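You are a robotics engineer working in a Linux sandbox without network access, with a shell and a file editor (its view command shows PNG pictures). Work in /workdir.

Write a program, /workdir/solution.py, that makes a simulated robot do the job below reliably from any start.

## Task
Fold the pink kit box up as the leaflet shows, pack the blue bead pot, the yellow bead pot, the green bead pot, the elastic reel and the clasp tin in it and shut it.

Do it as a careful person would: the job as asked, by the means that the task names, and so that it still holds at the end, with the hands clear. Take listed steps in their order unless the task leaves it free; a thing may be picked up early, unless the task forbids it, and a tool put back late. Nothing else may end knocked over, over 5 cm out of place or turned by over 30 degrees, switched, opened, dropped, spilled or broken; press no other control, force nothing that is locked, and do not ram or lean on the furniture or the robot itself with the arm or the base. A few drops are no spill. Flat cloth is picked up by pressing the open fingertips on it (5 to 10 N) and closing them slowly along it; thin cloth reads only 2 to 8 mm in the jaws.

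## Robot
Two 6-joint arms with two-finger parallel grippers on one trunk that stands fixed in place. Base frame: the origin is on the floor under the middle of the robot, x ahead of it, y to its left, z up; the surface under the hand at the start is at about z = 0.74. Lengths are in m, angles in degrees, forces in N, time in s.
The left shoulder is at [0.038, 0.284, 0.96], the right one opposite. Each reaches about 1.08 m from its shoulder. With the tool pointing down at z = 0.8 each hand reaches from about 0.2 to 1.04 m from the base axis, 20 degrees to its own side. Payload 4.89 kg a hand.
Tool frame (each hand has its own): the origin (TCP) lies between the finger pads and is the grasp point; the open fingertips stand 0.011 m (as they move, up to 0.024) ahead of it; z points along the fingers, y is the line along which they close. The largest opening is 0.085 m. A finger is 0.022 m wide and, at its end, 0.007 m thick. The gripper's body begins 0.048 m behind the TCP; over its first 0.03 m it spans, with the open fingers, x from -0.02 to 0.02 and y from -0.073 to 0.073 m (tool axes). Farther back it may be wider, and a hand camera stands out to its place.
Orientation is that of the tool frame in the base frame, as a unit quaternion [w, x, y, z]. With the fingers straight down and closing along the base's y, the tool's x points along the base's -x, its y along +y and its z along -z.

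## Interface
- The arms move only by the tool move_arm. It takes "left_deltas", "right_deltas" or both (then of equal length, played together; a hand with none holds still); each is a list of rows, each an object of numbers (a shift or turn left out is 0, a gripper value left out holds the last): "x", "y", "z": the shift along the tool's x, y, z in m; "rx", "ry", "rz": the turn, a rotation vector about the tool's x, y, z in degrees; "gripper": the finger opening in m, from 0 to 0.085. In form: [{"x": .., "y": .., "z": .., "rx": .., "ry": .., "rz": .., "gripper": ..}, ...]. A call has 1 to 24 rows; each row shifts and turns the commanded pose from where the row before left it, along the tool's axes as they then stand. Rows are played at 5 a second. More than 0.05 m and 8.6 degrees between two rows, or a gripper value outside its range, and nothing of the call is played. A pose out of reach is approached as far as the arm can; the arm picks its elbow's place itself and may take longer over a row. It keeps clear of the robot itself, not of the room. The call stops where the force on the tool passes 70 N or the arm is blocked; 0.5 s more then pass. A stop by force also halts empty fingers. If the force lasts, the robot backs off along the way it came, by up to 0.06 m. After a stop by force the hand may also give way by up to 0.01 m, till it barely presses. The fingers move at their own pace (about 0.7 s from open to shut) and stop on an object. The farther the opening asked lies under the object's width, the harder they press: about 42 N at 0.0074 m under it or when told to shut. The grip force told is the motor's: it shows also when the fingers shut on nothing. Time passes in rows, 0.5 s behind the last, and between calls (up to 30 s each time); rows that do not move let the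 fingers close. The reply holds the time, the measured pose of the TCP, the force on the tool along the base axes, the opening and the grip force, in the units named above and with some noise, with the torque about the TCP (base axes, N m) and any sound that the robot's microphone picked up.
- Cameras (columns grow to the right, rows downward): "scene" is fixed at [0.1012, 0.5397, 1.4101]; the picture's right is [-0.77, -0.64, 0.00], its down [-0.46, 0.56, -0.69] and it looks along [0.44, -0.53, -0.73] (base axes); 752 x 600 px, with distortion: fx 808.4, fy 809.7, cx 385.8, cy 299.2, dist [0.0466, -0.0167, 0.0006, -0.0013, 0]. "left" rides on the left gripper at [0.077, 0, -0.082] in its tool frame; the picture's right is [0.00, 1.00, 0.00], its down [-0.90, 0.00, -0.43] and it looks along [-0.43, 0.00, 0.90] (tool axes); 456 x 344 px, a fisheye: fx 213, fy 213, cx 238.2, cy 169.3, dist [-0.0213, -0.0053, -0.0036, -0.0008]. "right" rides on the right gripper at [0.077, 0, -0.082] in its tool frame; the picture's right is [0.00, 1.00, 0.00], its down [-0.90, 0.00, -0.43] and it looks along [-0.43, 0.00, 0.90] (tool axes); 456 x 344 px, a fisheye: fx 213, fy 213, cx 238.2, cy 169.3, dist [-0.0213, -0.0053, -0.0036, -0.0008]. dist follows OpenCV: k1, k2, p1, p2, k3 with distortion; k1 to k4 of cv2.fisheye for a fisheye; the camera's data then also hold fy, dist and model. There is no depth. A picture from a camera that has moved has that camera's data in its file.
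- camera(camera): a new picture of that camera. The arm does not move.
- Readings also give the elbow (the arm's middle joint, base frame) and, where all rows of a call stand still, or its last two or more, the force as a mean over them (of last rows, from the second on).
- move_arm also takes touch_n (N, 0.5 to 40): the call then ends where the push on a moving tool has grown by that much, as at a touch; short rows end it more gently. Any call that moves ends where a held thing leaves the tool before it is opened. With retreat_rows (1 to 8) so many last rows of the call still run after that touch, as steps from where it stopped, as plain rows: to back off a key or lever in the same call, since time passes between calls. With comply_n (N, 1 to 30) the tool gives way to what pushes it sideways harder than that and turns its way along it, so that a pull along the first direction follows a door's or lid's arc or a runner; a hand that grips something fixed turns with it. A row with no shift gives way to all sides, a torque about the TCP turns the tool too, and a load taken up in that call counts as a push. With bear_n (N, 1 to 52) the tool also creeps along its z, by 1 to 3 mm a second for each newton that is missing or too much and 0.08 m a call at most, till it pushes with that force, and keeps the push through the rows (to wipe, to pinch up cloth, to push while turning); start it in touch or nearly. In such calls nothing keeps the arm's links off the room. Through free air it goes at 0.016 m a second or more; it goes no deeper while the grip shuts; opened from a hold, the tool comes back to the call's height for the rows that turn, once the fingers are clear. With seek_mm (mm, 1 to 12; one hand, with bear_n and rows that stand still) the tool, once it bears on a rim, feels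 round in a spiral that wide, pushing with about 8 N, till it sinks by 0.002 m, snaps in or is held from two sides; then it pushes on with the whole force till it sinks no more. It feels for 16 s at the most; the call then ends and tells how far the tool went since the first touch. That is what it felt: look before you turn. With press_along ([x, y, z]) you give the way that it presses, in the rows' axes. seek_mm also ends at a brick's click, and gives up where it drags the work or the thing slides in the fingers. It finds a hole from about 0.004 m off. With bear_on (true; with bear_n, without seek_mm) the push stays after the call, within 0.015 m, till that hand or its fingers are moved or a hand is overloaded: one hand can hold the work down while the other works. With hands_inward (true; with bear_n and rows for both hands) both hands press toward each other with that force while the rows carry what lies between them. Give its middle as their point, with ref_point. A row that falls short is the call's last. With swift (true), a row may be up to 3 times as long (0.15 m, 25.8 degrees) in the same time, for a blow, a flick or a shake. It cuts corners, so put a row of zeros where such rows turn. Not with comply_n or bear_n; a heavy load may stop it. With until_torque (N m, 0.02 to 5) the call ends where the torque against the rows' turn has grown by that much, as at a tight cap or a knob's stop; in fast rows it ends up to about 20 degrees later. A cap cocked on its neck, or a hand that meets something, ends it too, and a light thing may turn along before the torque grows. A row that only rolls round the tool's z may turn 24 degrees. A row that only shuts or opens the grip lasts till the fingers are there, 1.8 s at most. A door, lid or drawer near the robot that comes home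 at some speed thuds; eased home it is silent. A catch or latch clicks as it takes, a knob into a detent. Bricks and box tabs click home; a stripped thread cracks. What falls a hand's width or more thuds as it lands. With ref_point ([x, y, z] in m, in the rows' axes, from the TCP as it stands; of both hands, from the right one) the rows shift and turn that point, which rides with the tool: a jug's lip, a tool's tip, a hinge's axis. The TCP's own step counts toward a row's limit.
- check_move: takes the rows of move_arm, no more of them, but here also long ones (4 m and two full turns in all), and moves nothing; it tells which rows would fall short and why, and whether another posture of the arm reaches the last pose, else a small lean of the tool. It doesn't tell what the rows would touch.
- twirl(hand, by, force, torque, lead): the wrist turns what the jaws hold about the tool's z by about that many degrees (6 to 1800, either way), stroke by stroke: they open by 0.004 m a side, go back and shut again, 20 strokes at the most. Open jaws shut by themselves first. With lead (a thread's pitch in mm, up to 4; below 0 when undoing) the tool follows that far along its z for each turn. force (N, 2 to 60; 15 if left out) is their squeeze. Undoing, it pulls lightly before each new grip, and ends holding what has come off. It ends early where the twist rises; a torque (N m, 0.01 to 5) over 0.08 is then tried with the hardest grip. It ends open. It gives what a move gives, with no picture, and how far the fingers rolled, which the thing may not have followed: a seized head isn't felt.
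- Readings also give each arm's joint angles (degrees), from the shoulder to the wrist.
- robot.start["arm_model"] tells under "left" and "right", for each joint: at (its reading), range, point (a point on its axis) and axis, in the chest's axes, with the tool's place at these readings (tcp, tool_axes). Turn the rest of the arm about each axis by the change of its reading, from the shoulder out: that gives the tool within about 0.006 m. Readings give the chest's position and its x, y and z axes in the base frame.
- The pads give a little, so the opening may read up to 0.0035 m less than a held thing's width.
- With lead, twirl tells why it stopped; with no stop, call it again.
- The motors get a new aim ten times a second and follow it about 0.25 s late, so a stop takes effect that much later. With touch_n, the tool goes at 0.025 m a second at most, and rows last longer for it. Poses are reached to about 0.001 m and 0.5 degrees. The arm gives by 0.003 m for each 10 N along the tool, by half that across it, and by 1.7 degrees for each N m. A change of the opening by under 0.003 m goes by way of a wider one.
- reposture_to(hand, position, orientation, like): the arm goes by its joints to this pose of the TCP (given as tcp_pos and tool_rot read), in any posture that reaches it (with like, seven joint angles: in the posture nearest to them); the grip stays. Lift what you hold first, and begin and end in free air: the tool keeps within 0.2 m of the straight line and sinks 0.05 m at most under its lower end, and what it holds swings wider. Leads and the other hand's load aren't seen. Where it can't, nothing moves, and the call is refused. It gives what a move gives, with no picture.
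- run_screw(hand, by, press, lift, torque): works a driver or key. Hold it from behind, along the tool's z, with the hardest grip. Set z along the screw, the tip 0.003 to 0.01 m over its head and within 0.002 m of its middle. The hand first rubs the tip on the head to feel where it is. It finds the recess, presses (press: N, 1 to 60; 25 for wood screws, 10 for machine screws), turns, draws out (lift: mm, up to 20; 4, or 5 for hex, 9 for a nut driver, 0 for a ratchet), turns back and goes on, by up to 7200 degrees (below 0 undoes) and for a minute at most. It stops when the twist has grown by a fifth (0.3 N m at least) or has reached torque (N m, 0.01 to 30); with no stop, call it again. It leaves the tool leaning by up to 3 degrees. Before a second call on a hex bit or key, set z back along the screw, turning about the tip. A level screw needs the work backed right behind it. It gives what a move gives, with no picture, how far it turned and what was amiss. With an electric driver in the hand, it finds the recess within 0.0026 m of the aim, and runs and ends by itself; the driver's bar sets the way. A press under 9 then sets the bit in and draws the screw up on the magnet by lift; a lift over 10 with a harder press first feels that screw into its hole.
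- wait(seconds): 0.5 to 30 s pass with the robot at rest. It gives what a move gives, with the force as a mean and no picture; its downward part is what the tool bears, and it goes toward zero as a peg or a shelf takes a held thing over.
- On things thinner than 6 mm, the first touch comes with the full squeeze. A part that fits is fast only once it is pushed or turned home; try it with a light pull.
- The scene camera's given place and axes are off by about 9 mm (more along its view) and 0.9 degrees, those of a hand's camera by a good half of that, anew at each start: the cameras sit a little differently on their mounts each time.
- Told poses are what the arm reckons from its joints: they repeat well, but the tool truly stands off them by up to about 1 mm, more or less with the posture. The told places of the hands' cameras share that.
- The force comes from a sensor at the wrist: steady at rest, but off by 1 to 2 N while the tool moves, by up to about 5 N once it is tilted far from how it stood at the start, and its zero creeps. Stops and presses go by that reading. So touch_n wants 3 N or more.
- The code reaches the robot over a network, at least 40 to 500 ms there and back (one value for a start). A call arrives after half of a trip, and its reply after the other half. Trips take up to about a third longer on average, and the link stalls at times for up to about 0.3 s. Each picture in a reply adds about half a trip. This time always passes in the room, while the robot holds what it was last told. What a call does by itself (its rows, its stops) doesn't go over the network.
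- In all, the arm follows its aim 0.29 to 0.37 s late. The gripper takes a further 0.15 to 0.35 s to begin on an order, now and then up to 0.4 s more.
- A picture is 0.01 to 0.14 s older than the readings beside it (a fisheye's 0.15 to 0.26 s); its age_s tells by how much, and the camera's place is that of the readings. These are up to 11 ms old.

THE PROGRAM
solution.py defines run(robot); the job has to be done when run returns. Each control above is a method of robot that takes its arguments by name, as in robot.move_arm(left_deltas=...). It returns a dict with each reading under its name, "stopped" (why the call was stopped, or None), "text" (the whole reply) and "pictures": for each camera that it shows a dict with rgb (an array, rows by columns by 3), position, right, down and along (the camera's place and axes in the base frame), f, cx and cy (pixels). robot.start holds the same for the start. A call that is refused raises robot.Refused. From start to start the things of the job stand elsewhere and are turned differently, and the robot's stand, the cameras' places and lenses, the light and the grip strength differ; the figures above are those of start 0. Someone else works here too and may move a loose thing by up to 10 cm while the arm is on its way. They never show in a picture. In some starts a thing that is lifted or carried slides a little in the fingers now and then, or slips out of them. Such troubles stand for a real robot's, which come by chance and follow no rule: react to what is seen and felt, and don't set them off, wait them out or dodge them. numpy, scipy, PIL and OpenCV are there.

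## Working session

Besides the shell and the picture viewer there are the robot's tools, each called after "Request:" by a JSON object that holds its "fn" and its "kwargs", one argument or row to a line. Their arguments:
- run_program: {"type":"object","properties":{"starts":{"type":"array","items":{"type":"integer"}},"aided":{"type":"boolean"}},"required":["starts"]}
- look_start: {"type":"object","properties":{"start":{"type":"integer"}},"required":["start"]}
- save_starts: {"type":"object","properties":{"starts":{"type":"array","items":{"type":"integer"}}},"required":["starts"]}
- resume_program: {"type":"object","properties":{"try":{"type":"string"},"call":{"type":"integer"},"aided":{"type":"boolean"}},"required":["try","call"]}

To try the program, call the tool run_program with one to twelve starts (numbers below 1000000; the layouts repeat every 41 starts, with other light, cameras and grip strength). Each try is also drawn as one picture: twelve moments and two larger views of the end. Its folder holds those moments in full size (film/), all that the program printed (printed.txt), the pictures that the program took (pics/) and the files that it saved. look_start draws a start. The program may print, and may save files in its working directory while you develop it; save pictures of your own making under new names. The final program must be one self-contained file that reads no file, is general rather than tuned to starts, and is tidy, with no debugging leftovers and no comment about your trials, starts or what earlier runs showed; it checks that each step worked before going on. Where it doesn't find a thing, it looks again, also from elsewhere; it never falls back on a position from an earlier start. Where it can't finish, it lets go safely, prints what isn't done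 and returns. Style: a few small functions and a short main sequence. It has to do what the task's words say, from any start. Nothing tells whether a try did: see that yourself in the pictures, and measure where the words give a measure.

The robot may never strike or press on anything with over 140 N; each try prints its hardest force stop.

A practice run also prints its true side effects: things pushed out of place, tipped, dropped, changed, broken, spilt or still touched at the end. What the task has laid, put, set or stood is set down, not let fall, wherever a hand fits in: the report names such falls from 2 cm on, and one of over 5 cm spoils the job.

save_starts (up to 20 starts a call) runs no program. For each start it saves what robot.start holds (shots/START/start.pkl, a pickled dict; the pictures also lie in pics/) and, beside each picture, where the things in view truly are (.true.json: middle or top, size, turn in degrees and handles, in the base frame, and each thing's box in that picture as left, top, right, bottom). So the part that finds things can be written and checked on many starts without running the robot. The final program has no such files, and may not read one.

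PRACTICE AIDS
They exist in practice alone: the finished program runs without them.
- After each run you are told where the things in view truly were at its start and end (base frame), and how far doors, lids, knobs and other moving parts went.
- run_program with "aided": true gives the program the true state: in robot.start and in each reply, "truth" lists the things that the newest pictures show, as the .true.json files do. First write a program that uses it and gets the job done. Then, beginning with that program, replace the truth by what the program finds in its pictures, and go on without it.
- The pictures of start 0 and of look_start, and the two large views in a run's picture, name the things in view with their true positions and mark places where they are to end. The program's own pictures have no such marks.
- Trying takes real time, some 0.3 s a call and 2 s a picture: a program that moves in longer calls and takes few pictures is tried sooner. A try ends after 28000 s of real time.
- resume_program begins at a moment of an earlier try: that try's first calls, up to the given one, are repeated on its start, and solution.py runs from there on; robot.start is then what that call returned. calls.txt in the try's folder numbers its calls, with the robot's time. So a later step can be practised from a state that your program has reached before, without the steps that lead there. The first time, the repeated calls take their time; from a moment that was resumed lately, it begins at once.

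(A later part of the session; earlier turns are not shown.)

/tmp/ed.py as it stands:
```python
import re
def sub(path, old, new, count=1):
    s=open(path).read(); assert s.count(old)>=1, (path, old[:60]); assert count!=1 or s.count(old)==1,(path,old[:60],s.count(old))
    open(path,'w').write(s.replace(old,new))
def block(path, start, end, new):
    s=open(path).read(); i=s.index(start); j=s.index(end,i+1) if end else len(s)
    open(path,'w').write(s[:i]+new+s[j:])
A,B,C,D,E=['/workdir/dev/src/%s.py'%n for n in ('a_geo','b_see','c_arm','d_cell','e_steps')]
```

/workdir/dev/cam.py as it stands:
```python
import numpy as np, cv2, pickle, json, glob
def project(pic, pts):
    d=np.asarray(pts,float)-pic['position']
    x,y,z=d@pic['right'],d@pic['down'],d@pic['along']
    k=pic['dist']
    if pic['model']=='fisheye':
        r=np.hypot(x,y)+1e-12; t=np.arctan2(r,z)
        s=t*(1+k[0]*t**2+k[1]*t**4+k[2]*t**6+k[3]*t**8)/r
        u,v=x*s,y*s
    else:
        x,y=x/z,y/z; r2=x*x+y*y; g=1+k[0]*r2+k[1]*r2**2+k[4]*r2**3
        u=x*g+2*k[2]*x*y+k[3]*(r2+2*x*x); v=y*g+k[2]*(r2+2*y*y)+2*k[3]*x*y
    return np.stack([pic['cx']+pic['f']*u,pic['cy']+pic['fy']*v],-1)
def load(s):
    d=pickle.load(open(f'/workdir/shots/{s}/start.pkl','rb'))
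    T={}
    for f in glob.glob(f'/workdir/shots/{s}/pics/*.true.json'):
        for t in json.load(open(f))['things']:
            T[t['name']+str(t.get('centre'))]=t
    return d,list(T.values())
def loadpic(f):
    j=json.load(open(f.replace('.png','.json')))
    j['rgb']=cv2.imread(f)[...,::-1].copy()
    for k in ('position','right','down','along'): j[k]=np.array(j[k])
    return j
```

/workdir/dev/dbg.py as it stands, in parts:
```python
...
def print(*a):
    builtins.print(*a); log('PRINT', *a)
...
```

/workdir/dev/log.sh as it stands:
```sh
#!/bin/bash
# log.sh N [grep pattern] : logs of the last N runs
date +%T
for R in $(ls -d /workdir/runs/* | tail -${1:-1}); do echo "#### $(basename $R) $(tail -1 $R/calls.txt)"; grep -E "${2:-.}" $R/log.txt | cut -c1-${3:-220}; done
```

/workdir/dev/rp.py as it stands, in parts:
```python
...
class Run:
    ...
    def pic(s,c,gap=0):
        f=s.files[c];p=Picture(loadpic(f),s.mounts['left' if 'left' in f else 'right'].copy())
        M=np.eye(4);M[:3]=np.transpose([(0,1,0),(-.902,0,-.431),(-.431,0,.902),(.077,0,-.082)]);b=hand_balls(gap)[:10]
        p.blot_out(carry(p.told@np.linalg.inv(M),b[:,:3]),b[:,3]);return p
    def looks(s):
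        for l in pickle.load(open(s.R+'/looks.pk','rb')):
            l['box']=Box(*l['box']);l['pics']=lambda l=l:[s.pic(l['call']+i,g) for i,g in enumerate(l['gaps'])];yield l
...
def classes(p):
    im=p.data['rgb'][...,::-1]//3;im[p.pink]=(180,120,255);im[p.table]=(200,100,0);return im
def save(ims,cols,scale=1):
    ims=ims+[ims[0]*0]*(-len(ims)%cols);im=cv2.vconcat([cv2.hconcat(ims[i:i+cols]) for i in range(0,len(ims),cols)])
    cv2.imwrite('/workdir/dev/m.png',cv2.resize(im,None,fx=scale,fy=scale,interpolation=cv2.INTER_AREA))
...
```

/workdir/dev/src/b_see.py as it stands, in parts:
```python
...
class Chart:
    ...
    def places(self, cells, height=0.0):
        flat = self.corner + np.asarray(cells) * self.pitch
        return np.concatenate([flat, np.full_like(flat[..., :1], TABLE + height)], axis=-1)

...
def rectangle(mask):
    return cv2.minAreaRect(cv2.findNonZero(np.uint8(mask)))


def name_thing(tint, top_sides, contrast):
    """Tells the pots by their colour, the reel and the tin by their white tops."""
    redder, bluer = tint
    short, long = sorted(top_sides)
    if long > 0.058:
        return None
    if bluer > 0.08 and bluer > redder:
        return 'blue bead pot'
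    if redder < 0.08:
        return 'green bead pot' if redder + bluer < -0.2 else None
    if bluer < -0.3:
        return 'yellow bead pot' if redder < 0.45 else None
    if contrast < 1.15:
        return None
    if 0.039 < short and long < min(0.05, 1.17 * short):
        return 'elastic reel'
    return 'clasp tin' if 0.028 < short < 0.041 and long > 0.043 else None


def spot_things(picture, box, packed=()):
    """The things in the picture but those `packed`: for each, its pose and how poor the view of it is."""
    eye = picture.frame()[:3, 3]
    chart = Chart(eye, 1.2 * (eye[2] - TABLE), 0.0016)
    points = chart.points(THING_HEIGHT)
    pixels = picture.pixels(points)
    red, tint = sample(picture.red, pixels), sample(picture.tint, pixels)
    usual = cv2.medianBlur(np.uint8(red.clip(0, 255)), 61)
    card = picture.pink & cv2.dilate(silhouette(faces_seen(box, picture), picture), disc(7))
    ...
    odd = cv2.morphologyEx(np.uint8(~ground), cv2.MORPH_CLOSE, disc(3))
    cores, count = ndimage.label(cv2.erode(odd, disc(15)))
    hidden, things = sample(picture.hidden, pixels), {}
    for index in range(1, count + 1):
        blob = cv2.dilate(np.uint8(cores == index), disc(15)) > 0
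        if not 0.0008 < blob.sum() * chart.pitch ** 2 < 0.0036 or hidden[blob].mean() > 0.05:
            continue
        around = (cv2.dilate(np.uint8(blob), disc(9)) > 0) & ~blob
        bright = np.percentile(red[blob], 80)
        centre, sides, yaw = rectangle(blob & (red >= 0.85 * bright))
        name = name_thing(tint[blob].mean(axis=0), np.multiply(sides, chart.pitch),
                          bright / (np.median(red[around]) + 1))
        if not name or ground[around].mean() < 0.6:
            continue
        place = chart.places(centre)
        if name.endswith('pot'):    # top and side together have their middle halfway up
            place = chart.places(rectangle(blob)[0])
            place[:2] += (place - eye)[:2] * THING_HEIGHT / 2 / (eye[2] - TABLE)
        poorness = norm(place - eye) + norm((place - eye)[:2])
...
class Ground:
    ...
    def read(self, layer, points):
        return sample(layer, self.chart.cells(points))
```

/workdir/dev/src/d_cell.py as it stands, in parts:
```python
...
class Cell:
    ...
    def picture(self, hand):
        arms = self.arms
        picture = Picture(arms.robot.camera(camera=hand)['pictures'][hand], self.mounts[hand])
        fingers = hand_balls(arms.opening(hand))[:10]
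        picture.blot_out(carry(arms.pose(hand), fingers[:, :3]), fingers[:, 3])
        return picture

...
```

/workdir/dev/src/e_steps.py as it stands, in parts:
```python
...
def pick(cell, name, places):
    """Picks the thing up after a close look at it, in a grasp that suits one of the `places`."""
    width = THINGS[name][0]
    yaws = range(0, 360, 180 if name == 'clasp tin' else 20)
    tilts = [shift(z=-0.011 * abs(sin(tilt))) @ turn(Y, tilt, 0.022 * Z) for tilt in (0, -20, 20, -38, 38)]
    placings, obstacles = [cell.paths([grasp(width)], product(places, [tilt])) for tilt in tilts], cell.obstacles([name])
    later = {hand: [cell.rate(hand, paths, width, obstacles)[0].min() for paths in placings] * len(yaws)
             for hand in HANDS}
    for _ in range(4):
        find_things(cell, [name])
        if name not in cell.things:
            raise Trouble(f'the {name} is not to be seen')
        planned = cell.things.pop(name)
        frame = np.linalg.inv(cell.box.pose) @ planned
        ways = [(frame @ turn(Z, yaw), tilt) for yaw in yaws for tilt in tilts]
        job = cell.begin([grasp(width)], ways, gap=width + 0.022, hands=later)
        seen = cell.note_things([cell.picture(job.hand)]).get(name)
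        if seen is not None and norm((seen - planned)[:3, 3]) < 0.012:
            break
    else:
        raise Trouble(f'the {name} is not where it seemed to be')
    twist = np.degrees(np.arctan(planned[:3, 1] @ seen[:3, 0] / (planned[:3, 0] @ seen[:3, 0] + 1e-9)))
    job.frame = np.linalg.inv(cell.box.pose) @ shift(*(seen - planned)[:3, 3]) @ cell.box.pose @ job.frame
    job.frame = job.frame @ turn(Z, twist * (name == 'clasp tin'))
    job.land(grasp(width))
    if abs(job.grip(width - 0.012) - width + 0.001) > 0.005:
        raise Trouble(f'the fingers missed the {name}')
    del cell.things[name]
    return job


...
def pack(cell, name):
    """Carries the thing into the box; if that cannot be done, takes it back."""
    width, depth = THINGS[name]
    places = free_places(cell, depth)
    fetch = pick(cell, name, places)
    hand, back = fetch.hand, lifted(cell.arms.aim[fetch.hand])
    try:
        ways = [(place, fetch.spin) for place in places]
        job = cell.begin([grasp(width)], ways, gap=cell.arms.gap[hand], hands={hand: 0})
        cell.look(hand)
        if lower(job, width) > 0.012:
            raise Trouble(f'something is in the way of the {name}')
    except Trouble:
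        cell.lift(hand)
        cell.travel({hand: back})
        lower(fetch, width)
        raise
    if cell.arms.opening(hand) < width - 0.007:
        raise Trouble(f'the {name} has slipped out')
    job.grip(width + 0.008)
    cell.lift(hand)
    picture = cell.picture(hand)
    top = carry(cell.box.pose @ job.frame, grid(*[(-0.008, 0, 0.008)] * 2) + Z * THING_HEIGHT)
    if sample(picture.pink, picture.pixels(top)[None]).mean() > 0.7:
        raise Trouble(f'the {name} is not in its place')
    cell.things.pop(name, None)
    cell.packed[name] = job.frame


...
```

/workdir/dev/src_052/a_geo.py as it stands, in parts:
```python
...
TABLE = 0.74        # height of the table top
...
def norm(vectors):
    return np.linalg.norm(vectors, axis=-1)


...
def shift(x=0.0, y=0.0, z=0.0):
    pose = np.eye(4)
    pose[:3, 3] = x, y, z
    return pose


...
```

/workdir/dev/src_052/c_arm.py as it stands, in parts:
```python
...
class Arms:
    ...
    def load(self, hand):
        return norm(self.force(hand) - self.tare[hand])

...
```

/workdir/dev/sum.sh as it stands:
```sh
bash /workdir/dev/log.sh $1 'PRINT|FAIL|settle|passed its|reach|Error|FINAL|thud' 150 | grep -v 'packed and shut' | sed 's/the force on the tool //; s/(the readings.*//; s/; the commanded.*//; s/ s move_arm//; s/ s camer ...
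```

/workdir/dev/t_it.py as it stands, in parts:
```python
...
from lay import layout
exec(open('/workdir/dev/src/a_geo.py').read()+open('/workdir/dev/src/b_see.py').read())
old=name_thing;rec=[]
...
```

```bash
cd /workdir && bash dev/sum.sh 12
```

```text
20:15:02
#### 061_start1 297 739.8
  157 settle 3.6 -> [ 0.4  1.1 -1.7] [-2.8 -2.   1.5]
FINAL fw90 wt83 iw96 bw37 lid92 flap88 rs90 rw87 rfe90 rbe90 ls90 lw91 lfe90 lbe89
FINAL 294 b-41,5,11 b2,4,11 b46,5,11 c0,48,11 e1,-43,11
#### 061_start11 332 770.4
  200 settle 3.2 -> [ 2.1 -1.4  1.9] [ 0.8 -0.9 -0.8]
PRINT clasp tin packed: the fingers missed the clasp tin
FINAL fw90 wt81 iw98 bw87 lid92 flap87 rs89 rw88 rfe90 rbe89 ls90 lw88 lfe90 lbe89
FINAL 329 b-43,4,11 b0,3,11 b45,5,11 c-2,46,11 e-1,-42,11
#### 061_start12 288 680.7
FINAL fw90 wt84 iw95 bw37 lid93 flap87 rs90 rw90 rfe90 rbe88 ls90 lw94 lfe90 lbe89
FINAL 285 b-42,3,11 b2,4,11 b46,5,11 c-0,47,11 e1,-43,11
#### 061_start13 315 758.8
  149 settle 3.1 -> [ 1.  -1.4  1.2] [ 1.5 -0.5 -2.5]
FINAL fw90 wt83 iw96 bw37 lid93 flap87 rs90 rw90 rfe90 rbe89 ls90 lw92 lfe90 lbe89
FINAL 312 b-41,5,11 b1,4,11 b41,6,11 c2,46,11 e2,-41,11
#### 061_start17 283 646.8
FINAL fw90 wt83 iw96 bw38 lid92 flap87 rs90 rw90 rfe90 rbe89 ls90 lw91 lfe90 lbe89
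FINAL 280 b-41,4,11 b1,4,11 b45,5,11 c0,49,11 e0,-40,11
#### 061_start18 316 739.3
  272 lookFAIL err[-1.2  0.7  0.3]
PRINT clasp tin packed: the box does not look as it should
FINAL fw90 wt83 iw96 bw37 lid93 flap87 rs90 rw90 rfe90 rbe88 ls90 lw92 lfe90 lbe89
FINAL 313 b-0,5,11 b-42,6,11 b44,5,11 c0,49,11 e-2,-40,11
#### 061_start19 166 363.7
  [110] ['begin', 'travel'] right hand out of reach, approached as far as the arm can: row 4 (row 4: the arm would meet the other arm; short by 0.019 
PRINT inner wall rolled over: the arm does not reach that far
  [111] ['let_go', 'lift'] left hand out of reach, approached as far as the arm can: row 1 (row 1: the arm would meet the other arm; short by 0.015 m 
  [121] ['roll_front'] right hand out of reach, approached as far as the arm can: row 13 (row 13: the arm would meet the other arm; short by 0.007 m a
PRINT inner wall rolled over: the arm does not reach that far
  [122] ['let_go', 'lift'] left hand out of reach, approached as far as the arm can: row 1 (row 1: the arm would meet the other arm; short by 0.018 m 
  [125] ['begin', 'lift'] left hand out of reach, approached as far as the arm can: row 1 (row 1: the arm would meet the other arm; short by 0.004 m a
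  [130] ['begin_held', 'land'] left hand out of reach, approached as far as the arm can: row 3 (row 3: the arm would meet the other arm; short by 0.01
  [132] ['roll_front', 'begin_held'] left hand out of reach, approached as far as the arm can: row 1 (row 1: the arm would meet the other arm; short b
PRINT inner wall rolled over: the arm does not reach that far
  [133] ['let_go', 'lift'] right hand out of reach, approached as far as the arm can: row 1 (row 1: the arm would meet the other arm; short by 0.02 m 
  [144] ['roll_front'] right hand out of reach, approached as far as the arm can: row 11 (row 11: the arm would meet the other arm; short by 0.007 m a
PRINT inner wall rolled over: the arm does not reach that far
  [145] ['let_go', 'lift'] left hand out of reach, approached as far as the arm can: row 1 (row 1: the arm would meet the other arm; short by 0.018 m 
  [148] ['begin', 'lift'] left hand out of reach, approached as far as the arm can: row 1 (row 1: the arm would meet the other arm; short by 0.005 m a
  [155] ['roll_front'] right hand out of reach, approached as far as the arm can: row 11 (row 11: the arm would meet the other arm; short by 0.007 m a
PRINT inner wall rolled over: the arm does not reach that far
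  [156] ['let_go', 'lift'] left hand out of reach, approached as far as the arm can: row 1 (row 1: the arm would meet the other arm; short by 0.018 m 
  [157] ['park', 'lift'] left hand out of reach, approached as far as the arm can: row 2 (row 2: the arm would meet the other arm; short by 0.023 m an
  [158] ['park', 'travel'] right hand out of reach, approached as far as the arm can: row 4 (row 4: the arm would meet the other arm; short by 0.007 m
  [159] ['park', 'travel'] right hand out of reach, approached as far as the arm can: row 1 (row 1: the arm would meet the other arm; short by 0.013 m
PRINT hands clear: the arm does not reach that far
  [161] ['let_go', 'lift'] hardest press of base, trunk or arm so far: 51 N | stopped in row 5 (right hand): passed its limit at
FINAL fw44 wt46 iw14 bw0 lid-0 flap-0 rs88 rw0 rfe87 rbe87 ls88 lw0 lfe89 lbe81
FINAL 162 b-161,-285,8 b-254,-60,8 b-263,-216,8 c-203,124,8 e-221,41,8
PRINT Not done: inner wall rolled over, right wing in, left wing in, flap in, back wall creased, back wall up, blue bead pot packed, yellow bead pot p
#### 061_start22 282 665.2
FINAL fw90 wt81 iw98 bw38 lid92 flap88 rs90 rw89 rfe90 rbe88 ls90 lw91 lfe90 lbe89
FINAL 279 b-42,5,11 b1,3,11 b46,4,11 c1,49,11 e0,-42,11
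#### 061_start23 369 760.3
  184 settle 3.2 -> [ 0.8 -2.9  0.9] [-0.3  2.2 -0.7]
PRINT clasp tin packed: the clasp tin is not where it seemed to be
PRINT clasp tin packed: the clasp tin is not where it seemed to be
PRINT clasp tin packed: the clasp tin is not where it seemed to be
PRINT clasp tin packed: the clasp tin is not where it seemed to be
PRINT clasp tin packed: the clasp tin is not where it seemed to be
FINAL fw90 wt82 iw97 bw37 lid-0 flap73 rs90 rw89 rfe90 rbe88 ls90 lw90 lfe90 lbe86
FINAL 345 b-42,6,11 b1,4,11 b46,5,11 c-160,284,8 e-1,-43,11
PRINT Not done: clasp tin packed, lid shut
#### 061_start36 163 375.6
  [118] ['begin', 'travel'] right hand out of reach, approached as far as the arm can: row 8 (row 8: the arm would meet the other arm; short by 0.024 
PRINT inner wall rolled over: the arm does not reach that far
  [119] ['let_go', 'lift'] left hand out of reach, approached as far as the arm can: row 1 (row 1: the arm would meet the other arm; short by 0.015 m 
  [122] ['begin', 'travel'] right hand out of reach, approached as far as the arm can: row 5 (row 5: the arm would meet the other arm; short by 0.005 
PRINT inner wall rolled over: the arm does not reach that far
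  [124] ['let_go', 'lift'] left hand out of reach, approached as far as the arm can: row 1 (row 1: the arm would meet the other arm; short by 0.016 m 
  [127] ['begin', 'travel'] right hand out of reach, approached as far as the arm can: row 1 (row 1: the arm would meet the other arm; short by 0.008 
PRINT inner wall rolled over: the arm does not reach that far
  [128] ['let_go', 'lift'] left hand out of reach, approached as far as the arm can: row 1 (row 1: the arm would meet the other arm; short by 0.02 m a
  [137] ['roll_front'] right hand out of reach, approached as far as the arm can: row 11 (row 11: the arm would meet the other arm; short by 0.007 m a
PRINT inner wall rolled over: the arm does not reach that far
  [138] ['let_go', 'lift'] left hand out of reach, approached as far as the arm can: row 1 (row 1: the arm would meet the other arm; short by 0.018 m 
  [141] ['begin', 'lift'] left hand out of reach, approached as far as the arm can: row 2 (row 2: the arm would meet the other arm; short by 0.021 m a
  [148] ['roll_front'] right hand out of reach, approached as far as the arm can: row 10 (row 10: the arm would meet the other arm; short by 0.005 m a
PRINT inner wall rolled over: the arm does not reach that far
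  [149] ['let_go', 'lift'] left hand out of reach, approached as far as the arm can: row 1 (row 1: the arm would meet the other arm; short by 0.018 m 
  [150] ['park', 'lift'] left hand out of reach, approached as far as the arm can: row 2 (row 2: the arm would meet the other arm; short by 0.023 m an
  [151] ['park', 'travel'] right hand out of reach, approached as far as the arm can: row 4 (row 4: the arm would meet the other arm; short by 0.014 m
  [152] ['park', 'travel'] right hand out of reach, approached as far as the arm can: row 1 (row 1: the arm would meet the other arm; short by 0.014 m
PRINT hands clear: the arm does not reach that far
  [157] ['park', 'travel'] stopped in row 2 (right hand): passed its limit at 93 N 
PRINT hands clear: stopped in row 2 (right hand): passed its limit at 93 N 
FINAL fw47 wt48 iw16 bw0 lid-0 flap-0 rs88 rw0 rfe87 rbe88 ls88 lw0 lfe89 lbe77
FINAL 159 b-208,-260,8 b-228,-178,8 b-236,-113,8 c-156,80,8 e-190,-14,8
PRINT Not done: inner wall rolled over, right wing in, left wing in, flap in, back wall creased, back wall up, blue bead pot packed, yellow bead pot p
#### 061_start6 401 926.1
  213 settle 3.6 -> [ 3.3 -0.8 -1.3] [ 1.2  1.2 -1.2]
PRINT clasp tin packed: the clasp tin is not where it seemed to be
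PRINT clasp tin packed: the clasp tin is not where it seemed to be
PRINT clasp tin packed: the clasp tin is not where it seemed to be
PRINT clasp tin packed: the clasp tin is not where it seemed to be
  [392] ['shut'] left hand out of reach, approached as far as the arm can: row 4 (row 4: joint 3 at its end (1 is at the shoulder); short by 0.015 m a
  [396] ['shut', 'lift'] left hand out of reach, approached as far as the arm can: row 2 (row 2: joint 3 at its end (1 is at the shoulder); short by 0
FINAL fw90 wt82 iw98 bw35 lid93 flap87 rs90 rw92 rfe90 rbe89 ls90 lw92 lfe90 lbe88
FINAL 397 b-42,4,11 b1,4,11 b46,3,11 c2,47,11 e4,-45,11
#### 061_start9 297 692.2
  121 settle 3.1 -> [ 0.5 -0.6 -1. ] [-0.9 -0.8  2.8]
PRINT blue bead pot packed: the fingers missed the blue bead pot
FINAL fw90 wt83 iw97 bw38 lid93 flap87 rs90 rw89 rfe90 rbe88 ls90 lw93 lfe90 lbe89
FINAL 294 b-43,6,11 b2,5,11 b45,6,11 c1,48,11 e1,-41,11
```

```bash
cd /workdir; for s in 19 36; do grep -A7 "== inner wall" runs/061_start$s/log.txt | cut -c1-330; done; grep -h -A1 "== inner wall" runs/061_start*/log.txt | grep choose | cut -c1-200; for s in 23 6; do grep -A14 "== clasp" runs/061_start$s/log.txt | cut -c1-200; done; cat dev/rp.py
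```

```text
== inner wall rolled over  call 107 t 255 real 361
  107 choose right spin 0 at [0. 0.] | other tip [0.8 4.  0.8] lean [-26.  14.] yaw -30 | cost 30.2 (0.2s)
  [110] ['begin', 'travel'] right hand out of reach, approached as far as the arm can: row 4 (row 4: the arm would meet the other arm; short by 0.019 m and 1.0 degrees)
PRINT inner wall rolled over: the arm does not reach that far
  [111] ['let_go', 'lift'] left hand out of reach, approached as far as the arm can: row 1 (row 1: the arm would meet the other arm; short by 0.015 m and 0.0 degrees)
  113 look err[ 0.1  1.4 -0.2] moved[0.7 2.8 0. ] fw=46/49
  113 choose right spin 180 at [0. 0.] | other tip [0.8 4.  0.8] lean [-26.  14.] yaw -30 | cost 30.0 (0.2s)
  117 look err[0.8 1.6 0.1]
== inner wall rolled over  call 115 t 286 real 374
  115 choose right spin 0 at [0. 0.] | other tip [0.8 4.5 1. ] lean [-40.   0.] yaw 0 | cost 48.5 (0.2s)
  [118] ['begin', 'travel'] right hand out of reach, approached as far as the arm can: row 8 (row 8: the arm would meet the other arm; short by 0.024 m and 1.0 degrees)
PRINT inner wall rolled over: the arm does not reach that far
  [119] ['let_go', 'lift'] left hand out of reach, approached as far as the arm can: row 1 (row 1: the arm would meet the other arm; short by 0.015 m and 0.0 degrees)
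  121 look err[-2.3  3.  -0.1] moved[-2.5  3.3 -0.5] fw=47/49 wt=52/49 iw=12/17
  121 choose right spin 180 at [0. 0.] | other tip [0.8 4.5 1. ] lean [-40.   0.] yaw 0 | cost 57.1 (0.2s)
  [122] ['begin', 'travel'] right hand out of reach, approached as far as the arm can: row 5 (row 5: the arm would meet the other arm; short by 0.005 m and 8.0 degrees)
  113 choose left spin 0 at [0. 0.] | other tip [0.6 3.5 0.7] lean [-10.  17.] yaw -28 | cost 7.3 (0.2s)
  135 choose left spin 0 at [0. 0.] | other tip [0.6 3.5 0.7] lean [-10.  17.] yaw -28 | cost 7.3 (0.2s)
  111 choose left spin 0 at [0. 0.] | other tip [0.6 3.5 0.7] lean [-10.  17.] yaw -28 | cost 7.2 (0.2s)
  120 choose left spin 0 at [0. 0.] | other tip [0.6 3.5 0.7] lean [-10.  17.] yaw -28 | cost 7.2 (0.3s)
  107 choose left spin 0 at [0. 0.] | other tip [0.6 3.5 0.7] lean [-10.  17.] yaw -28 | cost 7.5 (0.2s)
  107 choose left spin 0 at [0. 0.] | other tip [0.6 3.5 0.7] lean [-10.  17.] yaw -28 | cost 8.6 (0.2s)
  107 choose right spin 0 at [0. 0.] | other tip [0.8 4.  0.8] lean [-26.  14.] yaw -30 | cost 30.2 (0.2s)
  99 choose left spin 0 at [0. 0.] | other tip [0.6 3.5 0.7] lean [-10.  17.] yaw -28 | cost 7.2 (0.2s)
  109 choose left spin 0 at [0. 0.] | other tip [0.6 3.5 0.7] lean [-10.  17.] yaw -28 | cost 7.3 (0.2s)
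  115 choose right spin 0 at [0. 0.] | other tip [0.8 4.5 1. ] lean [-40.   0.] yaw 0 | cost 48.5 (0.2s)
  110 choose left spin 0 at [0. 0.] | other tip [0.6 3.5 0.7] lean [-10.  17.] yaw -28 | cost 7.3 (0.3s)
  101 choose left spin 0 at [0. 0.] | other tip [0.6 3.5 0.7] lean [-10.  17.] yaw -28 | cost 7.2 (0.2s)
== clasp tin packed  call 259 t 599 real 733
  259 choose right spin 0 at [-16.5  27.7] | other tip [ -6.2 -30.1  23.3] lean [-0.  0.] yaw -17 | cost 8.1 (0.0s)
  261 note err[-0.2  1.9 -0.5]
  264 note err[-0.2  1.9 -0.5] cla:2
  264 choose right spin 0 at [-16.3  28. ] | other tip [-19.3 -19.8  26. ] lean [0. 0.] yaw -18 | cost 7.6 (0.0s)
  266 note err[-0.2  1.9 -0.5]
  269 note err[-0.2  1.9 -0.5] cla:2
  269 choose right spin 0 at [-16.3  27.9] | other tip [-19.3 -19.8  26. ] lean [0. 0.] yaw -18 | cost 7.6 (0.0s)
  271 note err[-0.2  1.9 -0.5]
  274 note err[-0.2  1.9 -0.5] cla:2
  274 choose right spin 0 at [-16.3  28. ] | other tip [-19.3 -19.8  26. ] lean [0. 0.] yaw -18 | cost 7.6 (0.0s)
  276 note err[-0.2  1.9 -0.5]
PRINT clasp tin packed: the clasp tin is not where it seemed to be
  279 look err[-2.   3.  -0.3] moved[-1.8  1.   0.1]
  282 note err[-2.   3.  -0.3] cla:2
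== clasp tin packed  call 274 t 692 real 774
  274 choose right spin 0 at [-25.7  18.2] | other tip [22.   8.3 20. ] lean [ 0. -0.] yaw 29 | cost 7.6 (0.0s)
  276 note err[ 1.9 -0.6  0.2]
  279 note err[ 1.9 -0.6  0.2] cla:2
  279 choose right spin 0 at [-25.5  18.1] | other tip [13.8  9.9 26. ] lean [-0.  0.] yaw 70 | cost 7.4 (0.0s)
  281 note err[ 1.9 -0.6  0.2]
  284 note err[ 1.9 -0.6  0.2] cla:2
  284 choose right spin 0 at [-25.8  18.4] | other tip [13.8  9.9 26. ] lean [-0.  0.] yaw 70 | cost 7.4 (0.0s)
  286 note err[ 1.9 -0.6  0.2]
  289 note err[ 1.9 -0.6  0.2] cla:1
  289 choose right spin 0 at [-25.6  18.1] | other tip [13.8  9.9 26. ] lean [-0.  0.] yaw 70 | cost 7.4 (0.0s)
  291 note err[ 1.9 -0.6  0.2]
PRINT clasp tin packed: the clasp tin is not where it seemed to be
  294 look err[ 1.  -3.8  0.3] moved[-0.9 -3.2  0.1]
  294 choose left spin 0 at [-25.4  18.5] | other tip [-34.5  36.7  27.3] lean [-0.  0.] yaw 82 | cost 8.5 (0.0s)
"""offline access to a run's pictures"""
import sys,glob,pickle,zlib,time,re;sys.path.insert(0,'/workdir/dev')
from cam import loadpic
exec(''.join(open(f).read() for f in sorted(glob.glob('/workdir/dev/src/*.py'))))
np.set_printoptions(precision=1,suppress=True,linewidth=200)
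class Run:
    def __init__(s,n):
        s.R=R=glob.glob('/workdir/runs/%s'%n)[0]
        s.states={f.split('state_')[1][:-3].replace('_',' '):pickle.loads(zlib.decompress(open(f,'rb').read())) for f in glob.glob(R+'/state_*')}
        calls=[int(l.split()[0]) for l in open(R+'/calls.txt') if 'camera' in l]
        files=[f for f in sorted(glob.glob(R+'/pics/*.png')) if '/000_' not in f]
        s.files=dict(zip(calls[::-1],files[::-1]));s.mounts=next(iter(s.states.values()))['mounts']
    def pic(s,c,gap=0):
        f=s.files[c];p=Picture(loadpic(f),s.mounts['left' if 'left' in f else 'right'].copy())
        M=np.eye(4);M[:3]=np.transpose([(0,1,0),(-.902,0,-.431),(-.431,0,.902),(.077,0,-.082)]);b=hand_balls(gap)[:10]
        p.blot_out(carry(p.told@np.linalg.inv(M),b[:,:3]),b[:,3]);return p
    def looks(s):
        for l in pickle.load(open(s.R+'/looks.pk','rb')):
            l['box']=Box(*l['box']);l['pics']=lambda l=l:[s.pic(l['call']+i,g) for i,g in enumerate(l['gaps'])];yield l
    def box(s,goal): return Box(*s.states[goal]['box'])
def overlay(p,box,txt=''):
    im=p.data['rgb'][...,::-1].copy()
    for _,px in faces_seen(box,p).values(): cv2.polylines(im,[np.int32(px*16)],True,(0,255,0),1,shift=4)
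    cv2.putText(im,txt,(2,16),0,.6,(0,255,255),2);return im
def classes(p):
    im=p.data['rgb'][...,::-1]//3;im[p.pink]=(180,120,255);im[p.table]=(200,100,0);return im
def save(ims,cols,scale=1):
    ims=ims+[ims[0]*0]*(-len(ims)%cols);im=cv2.vconcat([cv2.hconcat(ims[i:i+cols]) for i in range(0,len(ims),cols)])
    cv2.imwrite('/workdir/dev/m.png',cv2.resize(im,None,fx=scale,fy=scale,interpolation=cv2.INTER_AREA))
def diff(a,b): D=np.linalg.inv(a)@b;return np.array([D[0,3]*1e3,D[1,3]*1e3,np.degrees(np.arctan2(D[1,0],D[0,0]))])
```

```bash
cd /workdir/dev && cat t_things.py; cat > /tmp/v.py <<'EOF'
exec(open('/workdir/dev/rp.py').read())
ims=[]
for n,c in (('061_start23',261),('061_start6',276)):
    p=Run(n).pic(c,.073);a=p.data['rgb'][...,::-1].copy();b=classes(p);b[p.hidden>0]=(0,90,0);ims+=[a,b]
save(ims,2,1)
EOF
python3 /tmp/v.py
```

```text
"""detector on all looks of runs: per-look found/true"""
from rp import *
tot=np.zeros(4,int);ims=[];errs={}
for pat in sys.argv[1:]:
  for R in sorted(glob.glob('/workdir/runs/%s*'%pat)):
    r=Run(R.split('/')[-1])
    for l in r.looks():
        if not l['items']: continue
        b=l['truth'].get('pink kit box')
        box=Box(shift(*b['centre'][:2],TABLE)@turn(Z,b['yaw']),l['box'].angles) if b else l['box']
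        ps=l['pics']();true={tuple(np.round(t['centre'][:2],3)):t for t in l['items']}
        got=[]
        for p in ps:
            for n,(pose,poor) in spot_things(p,box).items():
                e=min([norm(t['centre'][:2]-pose[:2,3]) for t in true.values() if t['name'] in n] or [9]);got.append(pose[:2,3])
                if e>.012: tot[3]+=1;print(R[-10:],l['call'],'FALSE',n,pose[:2,3]*100,'%.0f'%(e*1e3));ims.append(overlay(p,box,n))
                elif len(ps)==1 and poor<.3: errs.setdefault(n,[]).append(e*1e3)
        if len(ps)==1 and l['gaps'][0]>.043:
            eye=ps[0].told[:3,3]
            for t in true.values():
                if abs(carry(np.linalg.inv(box.pose),t['centre']))[:2].max()<.07 and t['centre'][2]<.76 and norm(box.pose[:2,3]-eye[:2])<.14:
                    ok=any(norm(g-t['centre'][:2])<.012 for g in got);tot[0]+=1;tot[1]+=ok
                    if not ok: print(R[-7:],l['call'],'miss',t['name'][:4],end='; ')
print('\nin box',tot[0],'found',tot[1],'false',tot[3],{n[:3]:np.percentile(e,[50,90,100]).round(1).tolist() for n,e in errs.items()})
if ims: save(ims[:6],3,.7)
```

View /workdir/dev/m.png

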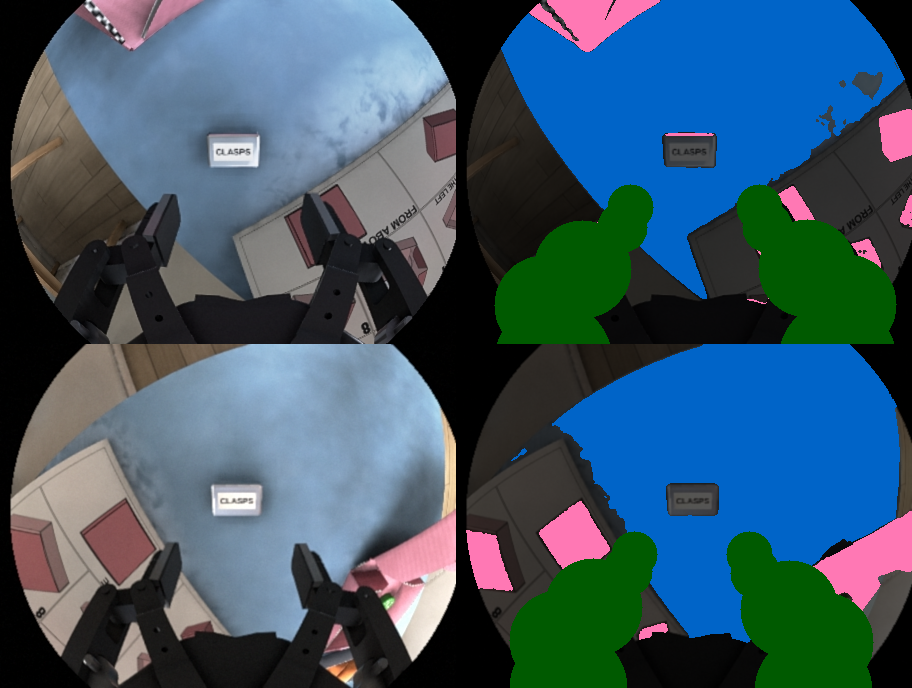

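```bash
cd /workdir/dev && cat > t_blob.py <<'EOF'
"""features of all blobs in survey and packing pictures"""
exec(open('/workdir/dev/rp.py').read())
import inspect
src=open('/workdir/dev/src/b_see.py').read();f=src[src.index('def spot_things'):src.index('        bright = np')]
exec(f.replace('def spot_things','def blobs')+"        if ground[around].mean() >= .6: yield chart, eye, blob, around, red, tint\n")
out=[]
for R in sorted(sum((glob.glob('/workdir/runs/%s*'%a) for a in sys.argv[2:]),[])):
    r=Run(R.split('/')[-1]);L=list(r.looks())
    if 'blue bead pot packed' not in r.states: continue
    gaps={int(l.split()[0]):[float(g) for g in re.findall(r' g(-?[\d.]+)',l)] for l in open(R+'/moves.txt')}
    for c in sorted(r.files):
        if r.states['right side up']['call']<c<r.states['blue bead pot packed']['call'] or c>r.states.get('lid shut',{'call':300})['call']: continue
        near=sorted(L,key=lambda l:abs(l['call']-c));l=near[0]
        true=[t for k in near[:6] for t in k['items']]
        g=gaps.get(max([k for k in gaps if k<c],default=0),[.085]*2)['right' in r.files[c]]
        p=r.pic(c,g)
        for chart,eye,blob,around,red,tint in blobs(p,l['box'],l['packed'].values()):
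            place=chart.places(rectangle(blob)[0]);t=min(true,key=lambda t:norm(t['centre'][:2]-place[:2]))
            if norm(t['centre'][:2]-place[:2])>.022: t=None
            ys,xs=np.nonzero(around);sl=np.s_[max(ys.min()-12,0):ys.max()+13,max(xs.min()-12,0):xs.max()+13]
            out.append(dict(run=R[-11:],call=c,true=t,eye=eye,corner=chart.corner+np.array([sl[1].start,sl[0].start])*chart.pitch,blob=blob[sl],around=around[sl],red=red[sl].copy(),tint=tint[blob].mean(0)))
pickle.dump(out,open(sys.argv[1],'wb'));print(len(out))
EOF
(python3 t_blob.py /tmp/b1.pk 052 051 & python3 t_blob.py /tmp/b2.pk 061; wait)
cat > /tmp/a.py <<'EOF'
exec(open('/workdir/dev/rp.py').read())
D=pickle.load(open('/tmp/b1.pk','rb'))+pickle.load(open('/tmp/b2.pk','rb'))
def tops(d):
    blob,red=d['blob'],d['red'];c=np.array(rectangle(blob)[0]);place=d['corner']+c*.0016
    par=(d['eye'][:2]-place)*.017/(d['eye'][2]-TABLE)/.0016
    er=blob&(ndimage.shift(blob*1.,-par[::-1],order=1)>.5)
    return dict(bright=blob&(red>=.85*np.percentile(red[blob],80)),eroded=er,b75=blob&(red>=.75*np.percentile(red[blob],80)),b40=blob&(red>=.9*np.percentile(red[blob],40))),norm(place-d['eye'][:2])+norm(np.r_[place,TABLE]-d['eye'])
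for nm in ('clasp tin','elastic reel','bead pot'):
  for lo,hi in ((0,.34),(.34,.5),(.5,2)):
    S={}
    for d in D:
        if not d['true'] or d['true']['name']!=nm or d['true']['centre'][2]>.749: continue
        T,poor=tops(d)
        if not lo<poor<=hi: continue
        for k,m in T.items():
            c,s,y=rectangle(m);e=norm(d['corner']+np.array(c)*.0016-d['true']['centre'][:2])*1e3
            S.setdefault(k,[]).append((min(s)*1.6,max(s)*1.6,e,abs((y+90*(s[0]>s[1])-d['true']['yaw'])%180-90)))
    for k,v in S.items():
        if nm=='bead pot' and k!='eroded': continue
        v=np.array(v);print(nm[-4:],lo,'%-6s'%k,len(v),'short',np.percentile(v[:,0],[2,10,50,90,98]).round(),'long',np.percentile(v[:,1],[2,10,50,90,98]).round(),'err',np.percentile(v[:,2],[50,90,98]),*(('yaw',np.percentile(v[:,3],[50,90,98]).round()) if 'tin' in nm else ()))
EOF
python3 /tmp/a.py
```

```text
684
700
 tin 0 bright 62 short [22. 24. 28. 31. 32.] long [43. 43. 44. 47. 48.] err [2.  3.5 4.5] yaw [1. 4. 7.]
 tin 0 eroded 62 short [27. 28. 29. 31. 33.] long [48. 50. 51. 52. 52.] err [1.9 3.3 4.1] yaw [1. 3. 5.]
 tin 0 b75    62 short [27. 28. 31. 32. 33.] long [44. 46. 47. 48. 49.] err [1.7 3.1 4.1] yaw [1. 4. 6.]
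 tin 0 b40    62 short [30. 30. 31. 32. 32.] long [45. 46. 47. 48. 49.] err [1.3 2.3 2.8] yaw [1. 2. 3.]
 tin 0.34 bright 62 short [24. 26. 29. 31. 31.] long [42. 43. 46. 47. 48.] err [1.9 3.8 4.6] yaw [1. 3. 5.]
 tin 0.34 eroded 62 short [23. 26. 33. 36. 37.] long [38. 43. 50. 53. 55.] err [1.8 5.9 7. ] yaw [1. 3. 7.]
 tin 0.34 b75    62 short [28. 29. 31. 33. 34.] long [44. 45. 48. 49. 49.] err [1.6 3.  4.8] yaw [0. 2. 4.]
 tin 0.34 b40    62 short [29. 30. 31. 32. 33.] long [45. 46. 47. 48. 49.] err [1.5 2.9 3.9] yaw [0. 2. 3.]
 tin 0.5 bright 184 short [23. 27. 29. 31. 32.] long [36. 42. 45. 47. 49.] err [1.9 5.  9.6] yaw [1. 3. 8.]
 tin 0.5 eroded 184 short [12. 22. 31. 40. 43.] long [26. 40. 48. 53. 55.] err [ 4.2  7.3 11.7] yaw [ 2. 11. 65.]
 tin 0.5 b75    184 short [27. 30. 32. 34. 35.] long [39. 46. 48. 50. 52.] err [1.8 4.9 9.8] yaw [1. 2. 9.]
 tin 0.5 b40    184 short [29. 30. 31. 35. 37.] long [39. 46. 48. 52. 54.] err [ 1.7  4.8 11.5] yaw [ 1.  2. 22.]
reel 0 bright 35 short [40. 40. 41. 42. 42.] long [40. 41. 42. 42. 42.] err [1.  2.5 2.9]
reel 0 eroded 35 short [40. 40. 42. 43. 43.] long [42. 42. 43. 44. 45.] err [1.9 2.7 4. ]
reel 0 b75    35 short [42. 42. 42. 42. 43.] long [42. 42. 42. 43. 43.] err [1.2 2.3 2.9]
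reel 0 b40    35 short [40. 40. 40. 41. 42.] long [40. 40. 42. 42. 42.] err [1.  2.4 2.9]
reel 0.34 bright 35 short [39. 40. 40. 42. 42.] long [40. 40. 42. 42. 43.] err [1.2 1.8 2.8]
reel 0.34 eroded 35 short [31. 39. 43. 44. 45.] long [40. 42. 43. 45. 46.] err [1.9 4.4 9.1]
reel 0.34 b75    35 short [41. 42. 42. 43. 43.] long [42. 42. 43. 44. 44.] err [1.1 2.1 2.7]
reel 0.34 b40    35 short [40. 40. 41. 43. 43.] long [40. 40. 42. 43. 44.] err [1.2 2.1 3.1]
reel 0.5 bright 173 short [22. 38. 40. 40. 42.] long [38. 40. 40. 42. 42.] err [ 1.4  3.7 11.1]
reel 0.5 eroded 173 short [18. 42. 44. 45. 46.] long [37. 43. 46. 48. 51.] err [ 1.8  6.  12.2]
reel 0.5 b75    173 short [23. 40. 42. 43. 44.] long [42. 42. 42. 44. 46.] err [ 1.4  3.4 11.6]
reel 0.5 b40    173 short [32. 40. 42. 45. 47.] long [40. 42. 43. 46. 50.] err [ 1.4  3.3 20.7]
 pot 0 eroded 97 short [33. 34. 35. 37. 38.] long [35. 35. 37. 38. 40.] err [1.6 2.7 3.4]
 pot 0.34 eroded 51 short [32. 35. 38. 42. 43.] long [35. 37. 40. 42. 43.] err [2.  4.4 7.7]
 pot 0.5 eroded 432 short [25. 35. 38. 42. 45.] long [35. 37. 40. 45. 48.] err [1.9 3.8 5.8]
```

```bash
cd /workdir && python3 - <<'EOF'
exec(open('/tmp/ed.py').read())
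sub(B,"""        bright = np.percentile(red[blob], 80)
        centre, sides, yaw = rectangle(blob & (red >= 0.85 * bright))
""","""        dim, bright = np.percentile(red[blob], (40, 80))
        centre, sides, yaw = rectangle(blob & (red >= 0.9 * dim))
""")
sub(B,"if 0.039 < short and long < min(0.05, 1.17 * short):","if 0.038 < short and long < min(0.05, 1.17 * short):")
sub(B,"if 0.028 < short < 0.041 and long > 0.043 else","if 0.027 < short < 0.04 and long > max(0.042, 1.25 * short) else")
sub(E,"""    for _ in range(4):
        find_things""","""    planned = None
    for _ in range(4):
        find_things""")
sub(E,"        planned = cell.things.pop(name)\n","        before, planned = planned, cell.things.pop(name)\n")
sub(E,"[cell.picture(job.hand)]).get(name)","[cell.picture(job.hand)]).get(name, before)")
sub(E,"    del cell.things[name]\n","    cell.things.pop(name, None)\n")
EOF
cat > /tmp/a.py <<'EOF'
exec(open('/workdir/dev/rp.py').read())
from collections import Counter
D=pickle.load(open('/tmp/b1.pk','rb'))+pickle.load(open('/tmp/b2.pk','rb'));Cn=Counter()
for d in D:
    blob,red=d['blob'],d['red'];dim,br=np.percentile(red[blob],(40,80));c,s,y=rectangle(blob&(red>=.9*dim));con=br/(np.median(red[d['around']])+1)
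    n=name_thing(d['tint'],np.multiply(s,.0016),con);t=d['true'] and d['true']['name'];Cn[t,n and n[-3:]]+=1
    pl=d['corner']+np.array(c)*.0016;poor=norm(pl-d['eye'][:2])+norm(np.r_[pl,TABLE]-d['eye'])
    if (n and (not t or t not in n)) or (t and not n and poor<.4): print(d['run'],d['call'],t,n,np.multiply(s,1.6),d['tint']*10,'%.2f %.2f'%(con,poor),pl*100)
print(Cn)
EOF
python3 /tmp/a.py; grep -B3 -A3 "fingers missed" runs/061_start{9,11}/log.txt | cut -c17-200; grep -h -B2 -A1 "pick>grip" runs/061_start9/moves.txt | head -4;  grep -h -B2 -A1 "pick>grip" runs/061_start11/moves.txt | tail -9
```

```text
/051_start0 254 elastic reel clasp tin [36.8 46.4] [2.6 0.5] 2.52 0.62 [ 49.2 -15. ]
051_start28 11 None green bead pot [28.8 44.8] [-3.3 -4. ] 0.83 1.08 [69.5 20.1]
051_start28 13 None clasp tin [57.6 36.8] [2.7 0.5] 2.49 0.75 [ 56.  -12.7]
051_start37 2 elastic reel clasp tin [36.8 48. ] [ 2.1 -0.4] 1.97 1.14 [61.1 23.1]
051_start37 216 None clasp tin [42.6 28.9] [ 5.8 -0.6] 1.43 0.36 [ 49.1 -24.4]
/051_start4 298 None clasp tin [56.  36.8] [ 1.9 -1.6] 1.73 0.70 [ 73.2 -20.5]
052_start10 261 None clasp tin [51.2 36.8] [ 2.1 -1.3] 1.83 0.66 [ 78.8 -12.6]
052_start10 266 None clasp tin [54.4 38.4] [ 2.1 -1.4] 1.84 0.66 [ 78.9 -12.5]
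052_start16 14 None elastic reel [40.  38.4] [ 2.1 -1.2] 1.61 0.79 [ 66.2 -22.2]
052_start16 266 None elastic reel [40.  38.4] [ 1.9 -1.1] 2.26 0.68 [ 73.9 -14.3]
052_start16 271 None elastic reel [40.  38.4] [ 1.9 -1.1] 2.25 0.69 [ 73.8 -14.4]
/052_start3 206 elastic reel clasp tin [49.6 38.4] [2.9 0.4] 2.23 0.55 [85.6  7.3]
/052_start3 245 None elastic reel [49.6 46.4] [ 2.3 -2.3] 2.26 0.56 [ 73.7 -11.5]
/061_start1 13 None green bead pot [49.6 27.2] [-3.5 -5.1] 0.86 0.78 [ 52.9 -12.7]
/061_start1 208 elastic reel clasp tin [48.9 30.7] [ 1.9 -1.4] 1.98 0.55 [52.9 -2.2]
/061_start1 261 elastic reel None [36.8 41.6] [ 1.9 -1.3] 2.50 0.30 [38.5  9.7]
061_start11 2 bead pot elastic reel [41.5 42.9] [ 2.1 -2.7] 1.76 0.85 [68.8  3.1]
061_start11 289 elastic reel None [32.4 41.8] [ 2.1 -1.2] 2.07 0.31 [55.8 -1.9]
061_start12 5 None clasp tin [35.3 52. ] [ 0.8 -0. ] 1.42 1.17 [  7.8 -44. ]
061_start12 252 elastic reel None [36.8 41.6] [ 1.8 -1.2] 2.98 0.28 [40.3  8.7]
061_start17 2 None yellow bead pot [27.2 38.4] [ 2.4 -7.4] 1.45 0.92 [49.1 26.9]
061_start22 14 elastic reel clasp tin [38.4 51.2] [ 2.3 -0.4] 1.71 0.81 [55.5  6.3]
061_start22 246 None blue bead pot [24. 40.] [0.3 0.9] 0.98 0.26 [46.6 13.8]
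/061_start6 1 None blue bead pot [36.8 25.6] [-0.6  3.7] 0.72 0.90 [82.7 10.5]
/061_start6 263 None elastic reel [44.8 48. ] [ 1.3 -0.5] 1.61 0.72 [90.5 14.5]
/061_start9 209 elastic reel clasp tin [30.4 44.8] [ 3.  -0.2] 2.05 0.53 [60.1 -5.6]
Counter({('bead pot', 'pot'): 599, ('clasp tin', 'tin'): 297, ('elastic reel', 'eel'): 241, (None, None): 169, ('bead pot', None): 28, ('elastic reel', None): 16, ('clasp tin', None): 11, ('elastic reel', 'tin'): 6, (None, 'tin'): 6, (None, 'pot'): 5, (None, 'eel'): 5, ('bead pot', 'eel'): 1})
log.txt-== blue bead pot packed  call 198 t 500 real 646
log.txt-  199 choose left spin 0 at [ -8.8 -23. ] | other tip [ 0.2 29.8 10. ] lean [-3. 27.] yaw -91 | cost 1.5 (0.1s)
log.txt-  201 note err[ 1.   0.5 -0.3] blu:2 yel:2 gre:6
log.txt:PRINT blue bead pot packed: the fingers missed the blue bead pot
log.txt-  207 look err[ 1.9  2.4 -0.1] moved[0.9 1.9 0.2]
log.txt-  207 choose left spin 0 at [-15.3 -18.6] | other tip [ 0.2 29.6 22. ] lean [-3. 27.] yaw -91 | cost 2.7 (0.1s)
log.txt-  209 note err[ 1.9  2.4 -0.1] yel:0 blu:1 gre:1

/log.txt-== clasp tin packed  call 289 t 672 real 778
/log.txt-  289 choose left spin 0 at [-15.2   7.2] | other tip [ 3.1 31.4 13.3] lean [-2. 23.] yaw -71 | cost 8.3 (0.0s)
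/log.txt-  291 note err[ 0.7  0.5 -0.6] cla:1
/log.txt:PRINT clasp tin packed: the fingers missed the clasp tin
/log.txt-  297 look err[-0.5 -1.7 -0.5] moved[-1.3 -2.3  0.1]
/log.txt-  297 choose right spin 0 at [-19.2  11.2] | other tip [-0.8 -8.8 24.7] lean [0. 0.] yaw -11 | cost 8.7 (0.0s)
/log.txt-  299 note err[-0.5 -1.7 -0.5] cla:2
202 507.8 pick>land>land l5 F[ 0.1 -0.1  0.4] g0.0588 r0 F[-0.2 -0.8 -0.5] g0.0000
203 509.5 pick>land>land l5 F[-0.1  0.4  0.1] g0.0588 r0 F[-0.7 -0.7 -0.6] g0.0000
204 510.8 pack>pick>grip l1 F[1.2 0.4 1.8] g0.0248 r0 F[-0.8 -0.3 -0.8] g0.0000
205 513.1 let_go>lift l8 F[-0.8  0.7 -0.6] g0.0248 r8 F[-0.9 -0.6 -0.4] g0.0000
292 677.6 pick>land>land l5 F[0.  0.6 0.3] g0.0736 r0 F[-0.4  1.  -0.4] g0.0000
293 679.5 pick>land>land l5 F[ 0.1 -0.5  0.3] g0.0736 r0 F[-0.5  1.1 -0.6] g0.0000
294 680.9 pack>pick>grip l1 F[ 0.  -0.6  0.4] g0.0389 r0 F[-0.6  0.8 -0.7] g0.0000
295 683.3 let_go>lift l8 F[-0.2  0.5 -0.3] g0.0389 r8 F[-0.4  0.7 -0.8] g0.0000
--
300 692.6 pick>land>land l0 F[0.1 0.  0.3] g0.0000 r5 F[-0.3  0.5  0.6] g0.0729
301 694.4 pick>land>land l0 F[ 0.2 -0.2  0.2] g0.0000 r5 F[0.1 0.7 0.2] g0.0729
302 695.8 pack>pick>grip l0 F[ 0.  -0.4 -0.2] g0.0000 r1 F[-0.2  0.4  0.6] g0.0508
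303 697.4 pack>begin>lift l0 F[-0.6  0.2 -0.2] g0.0000 r4 F[-0.2  1.  -0.3] g0.0508
```

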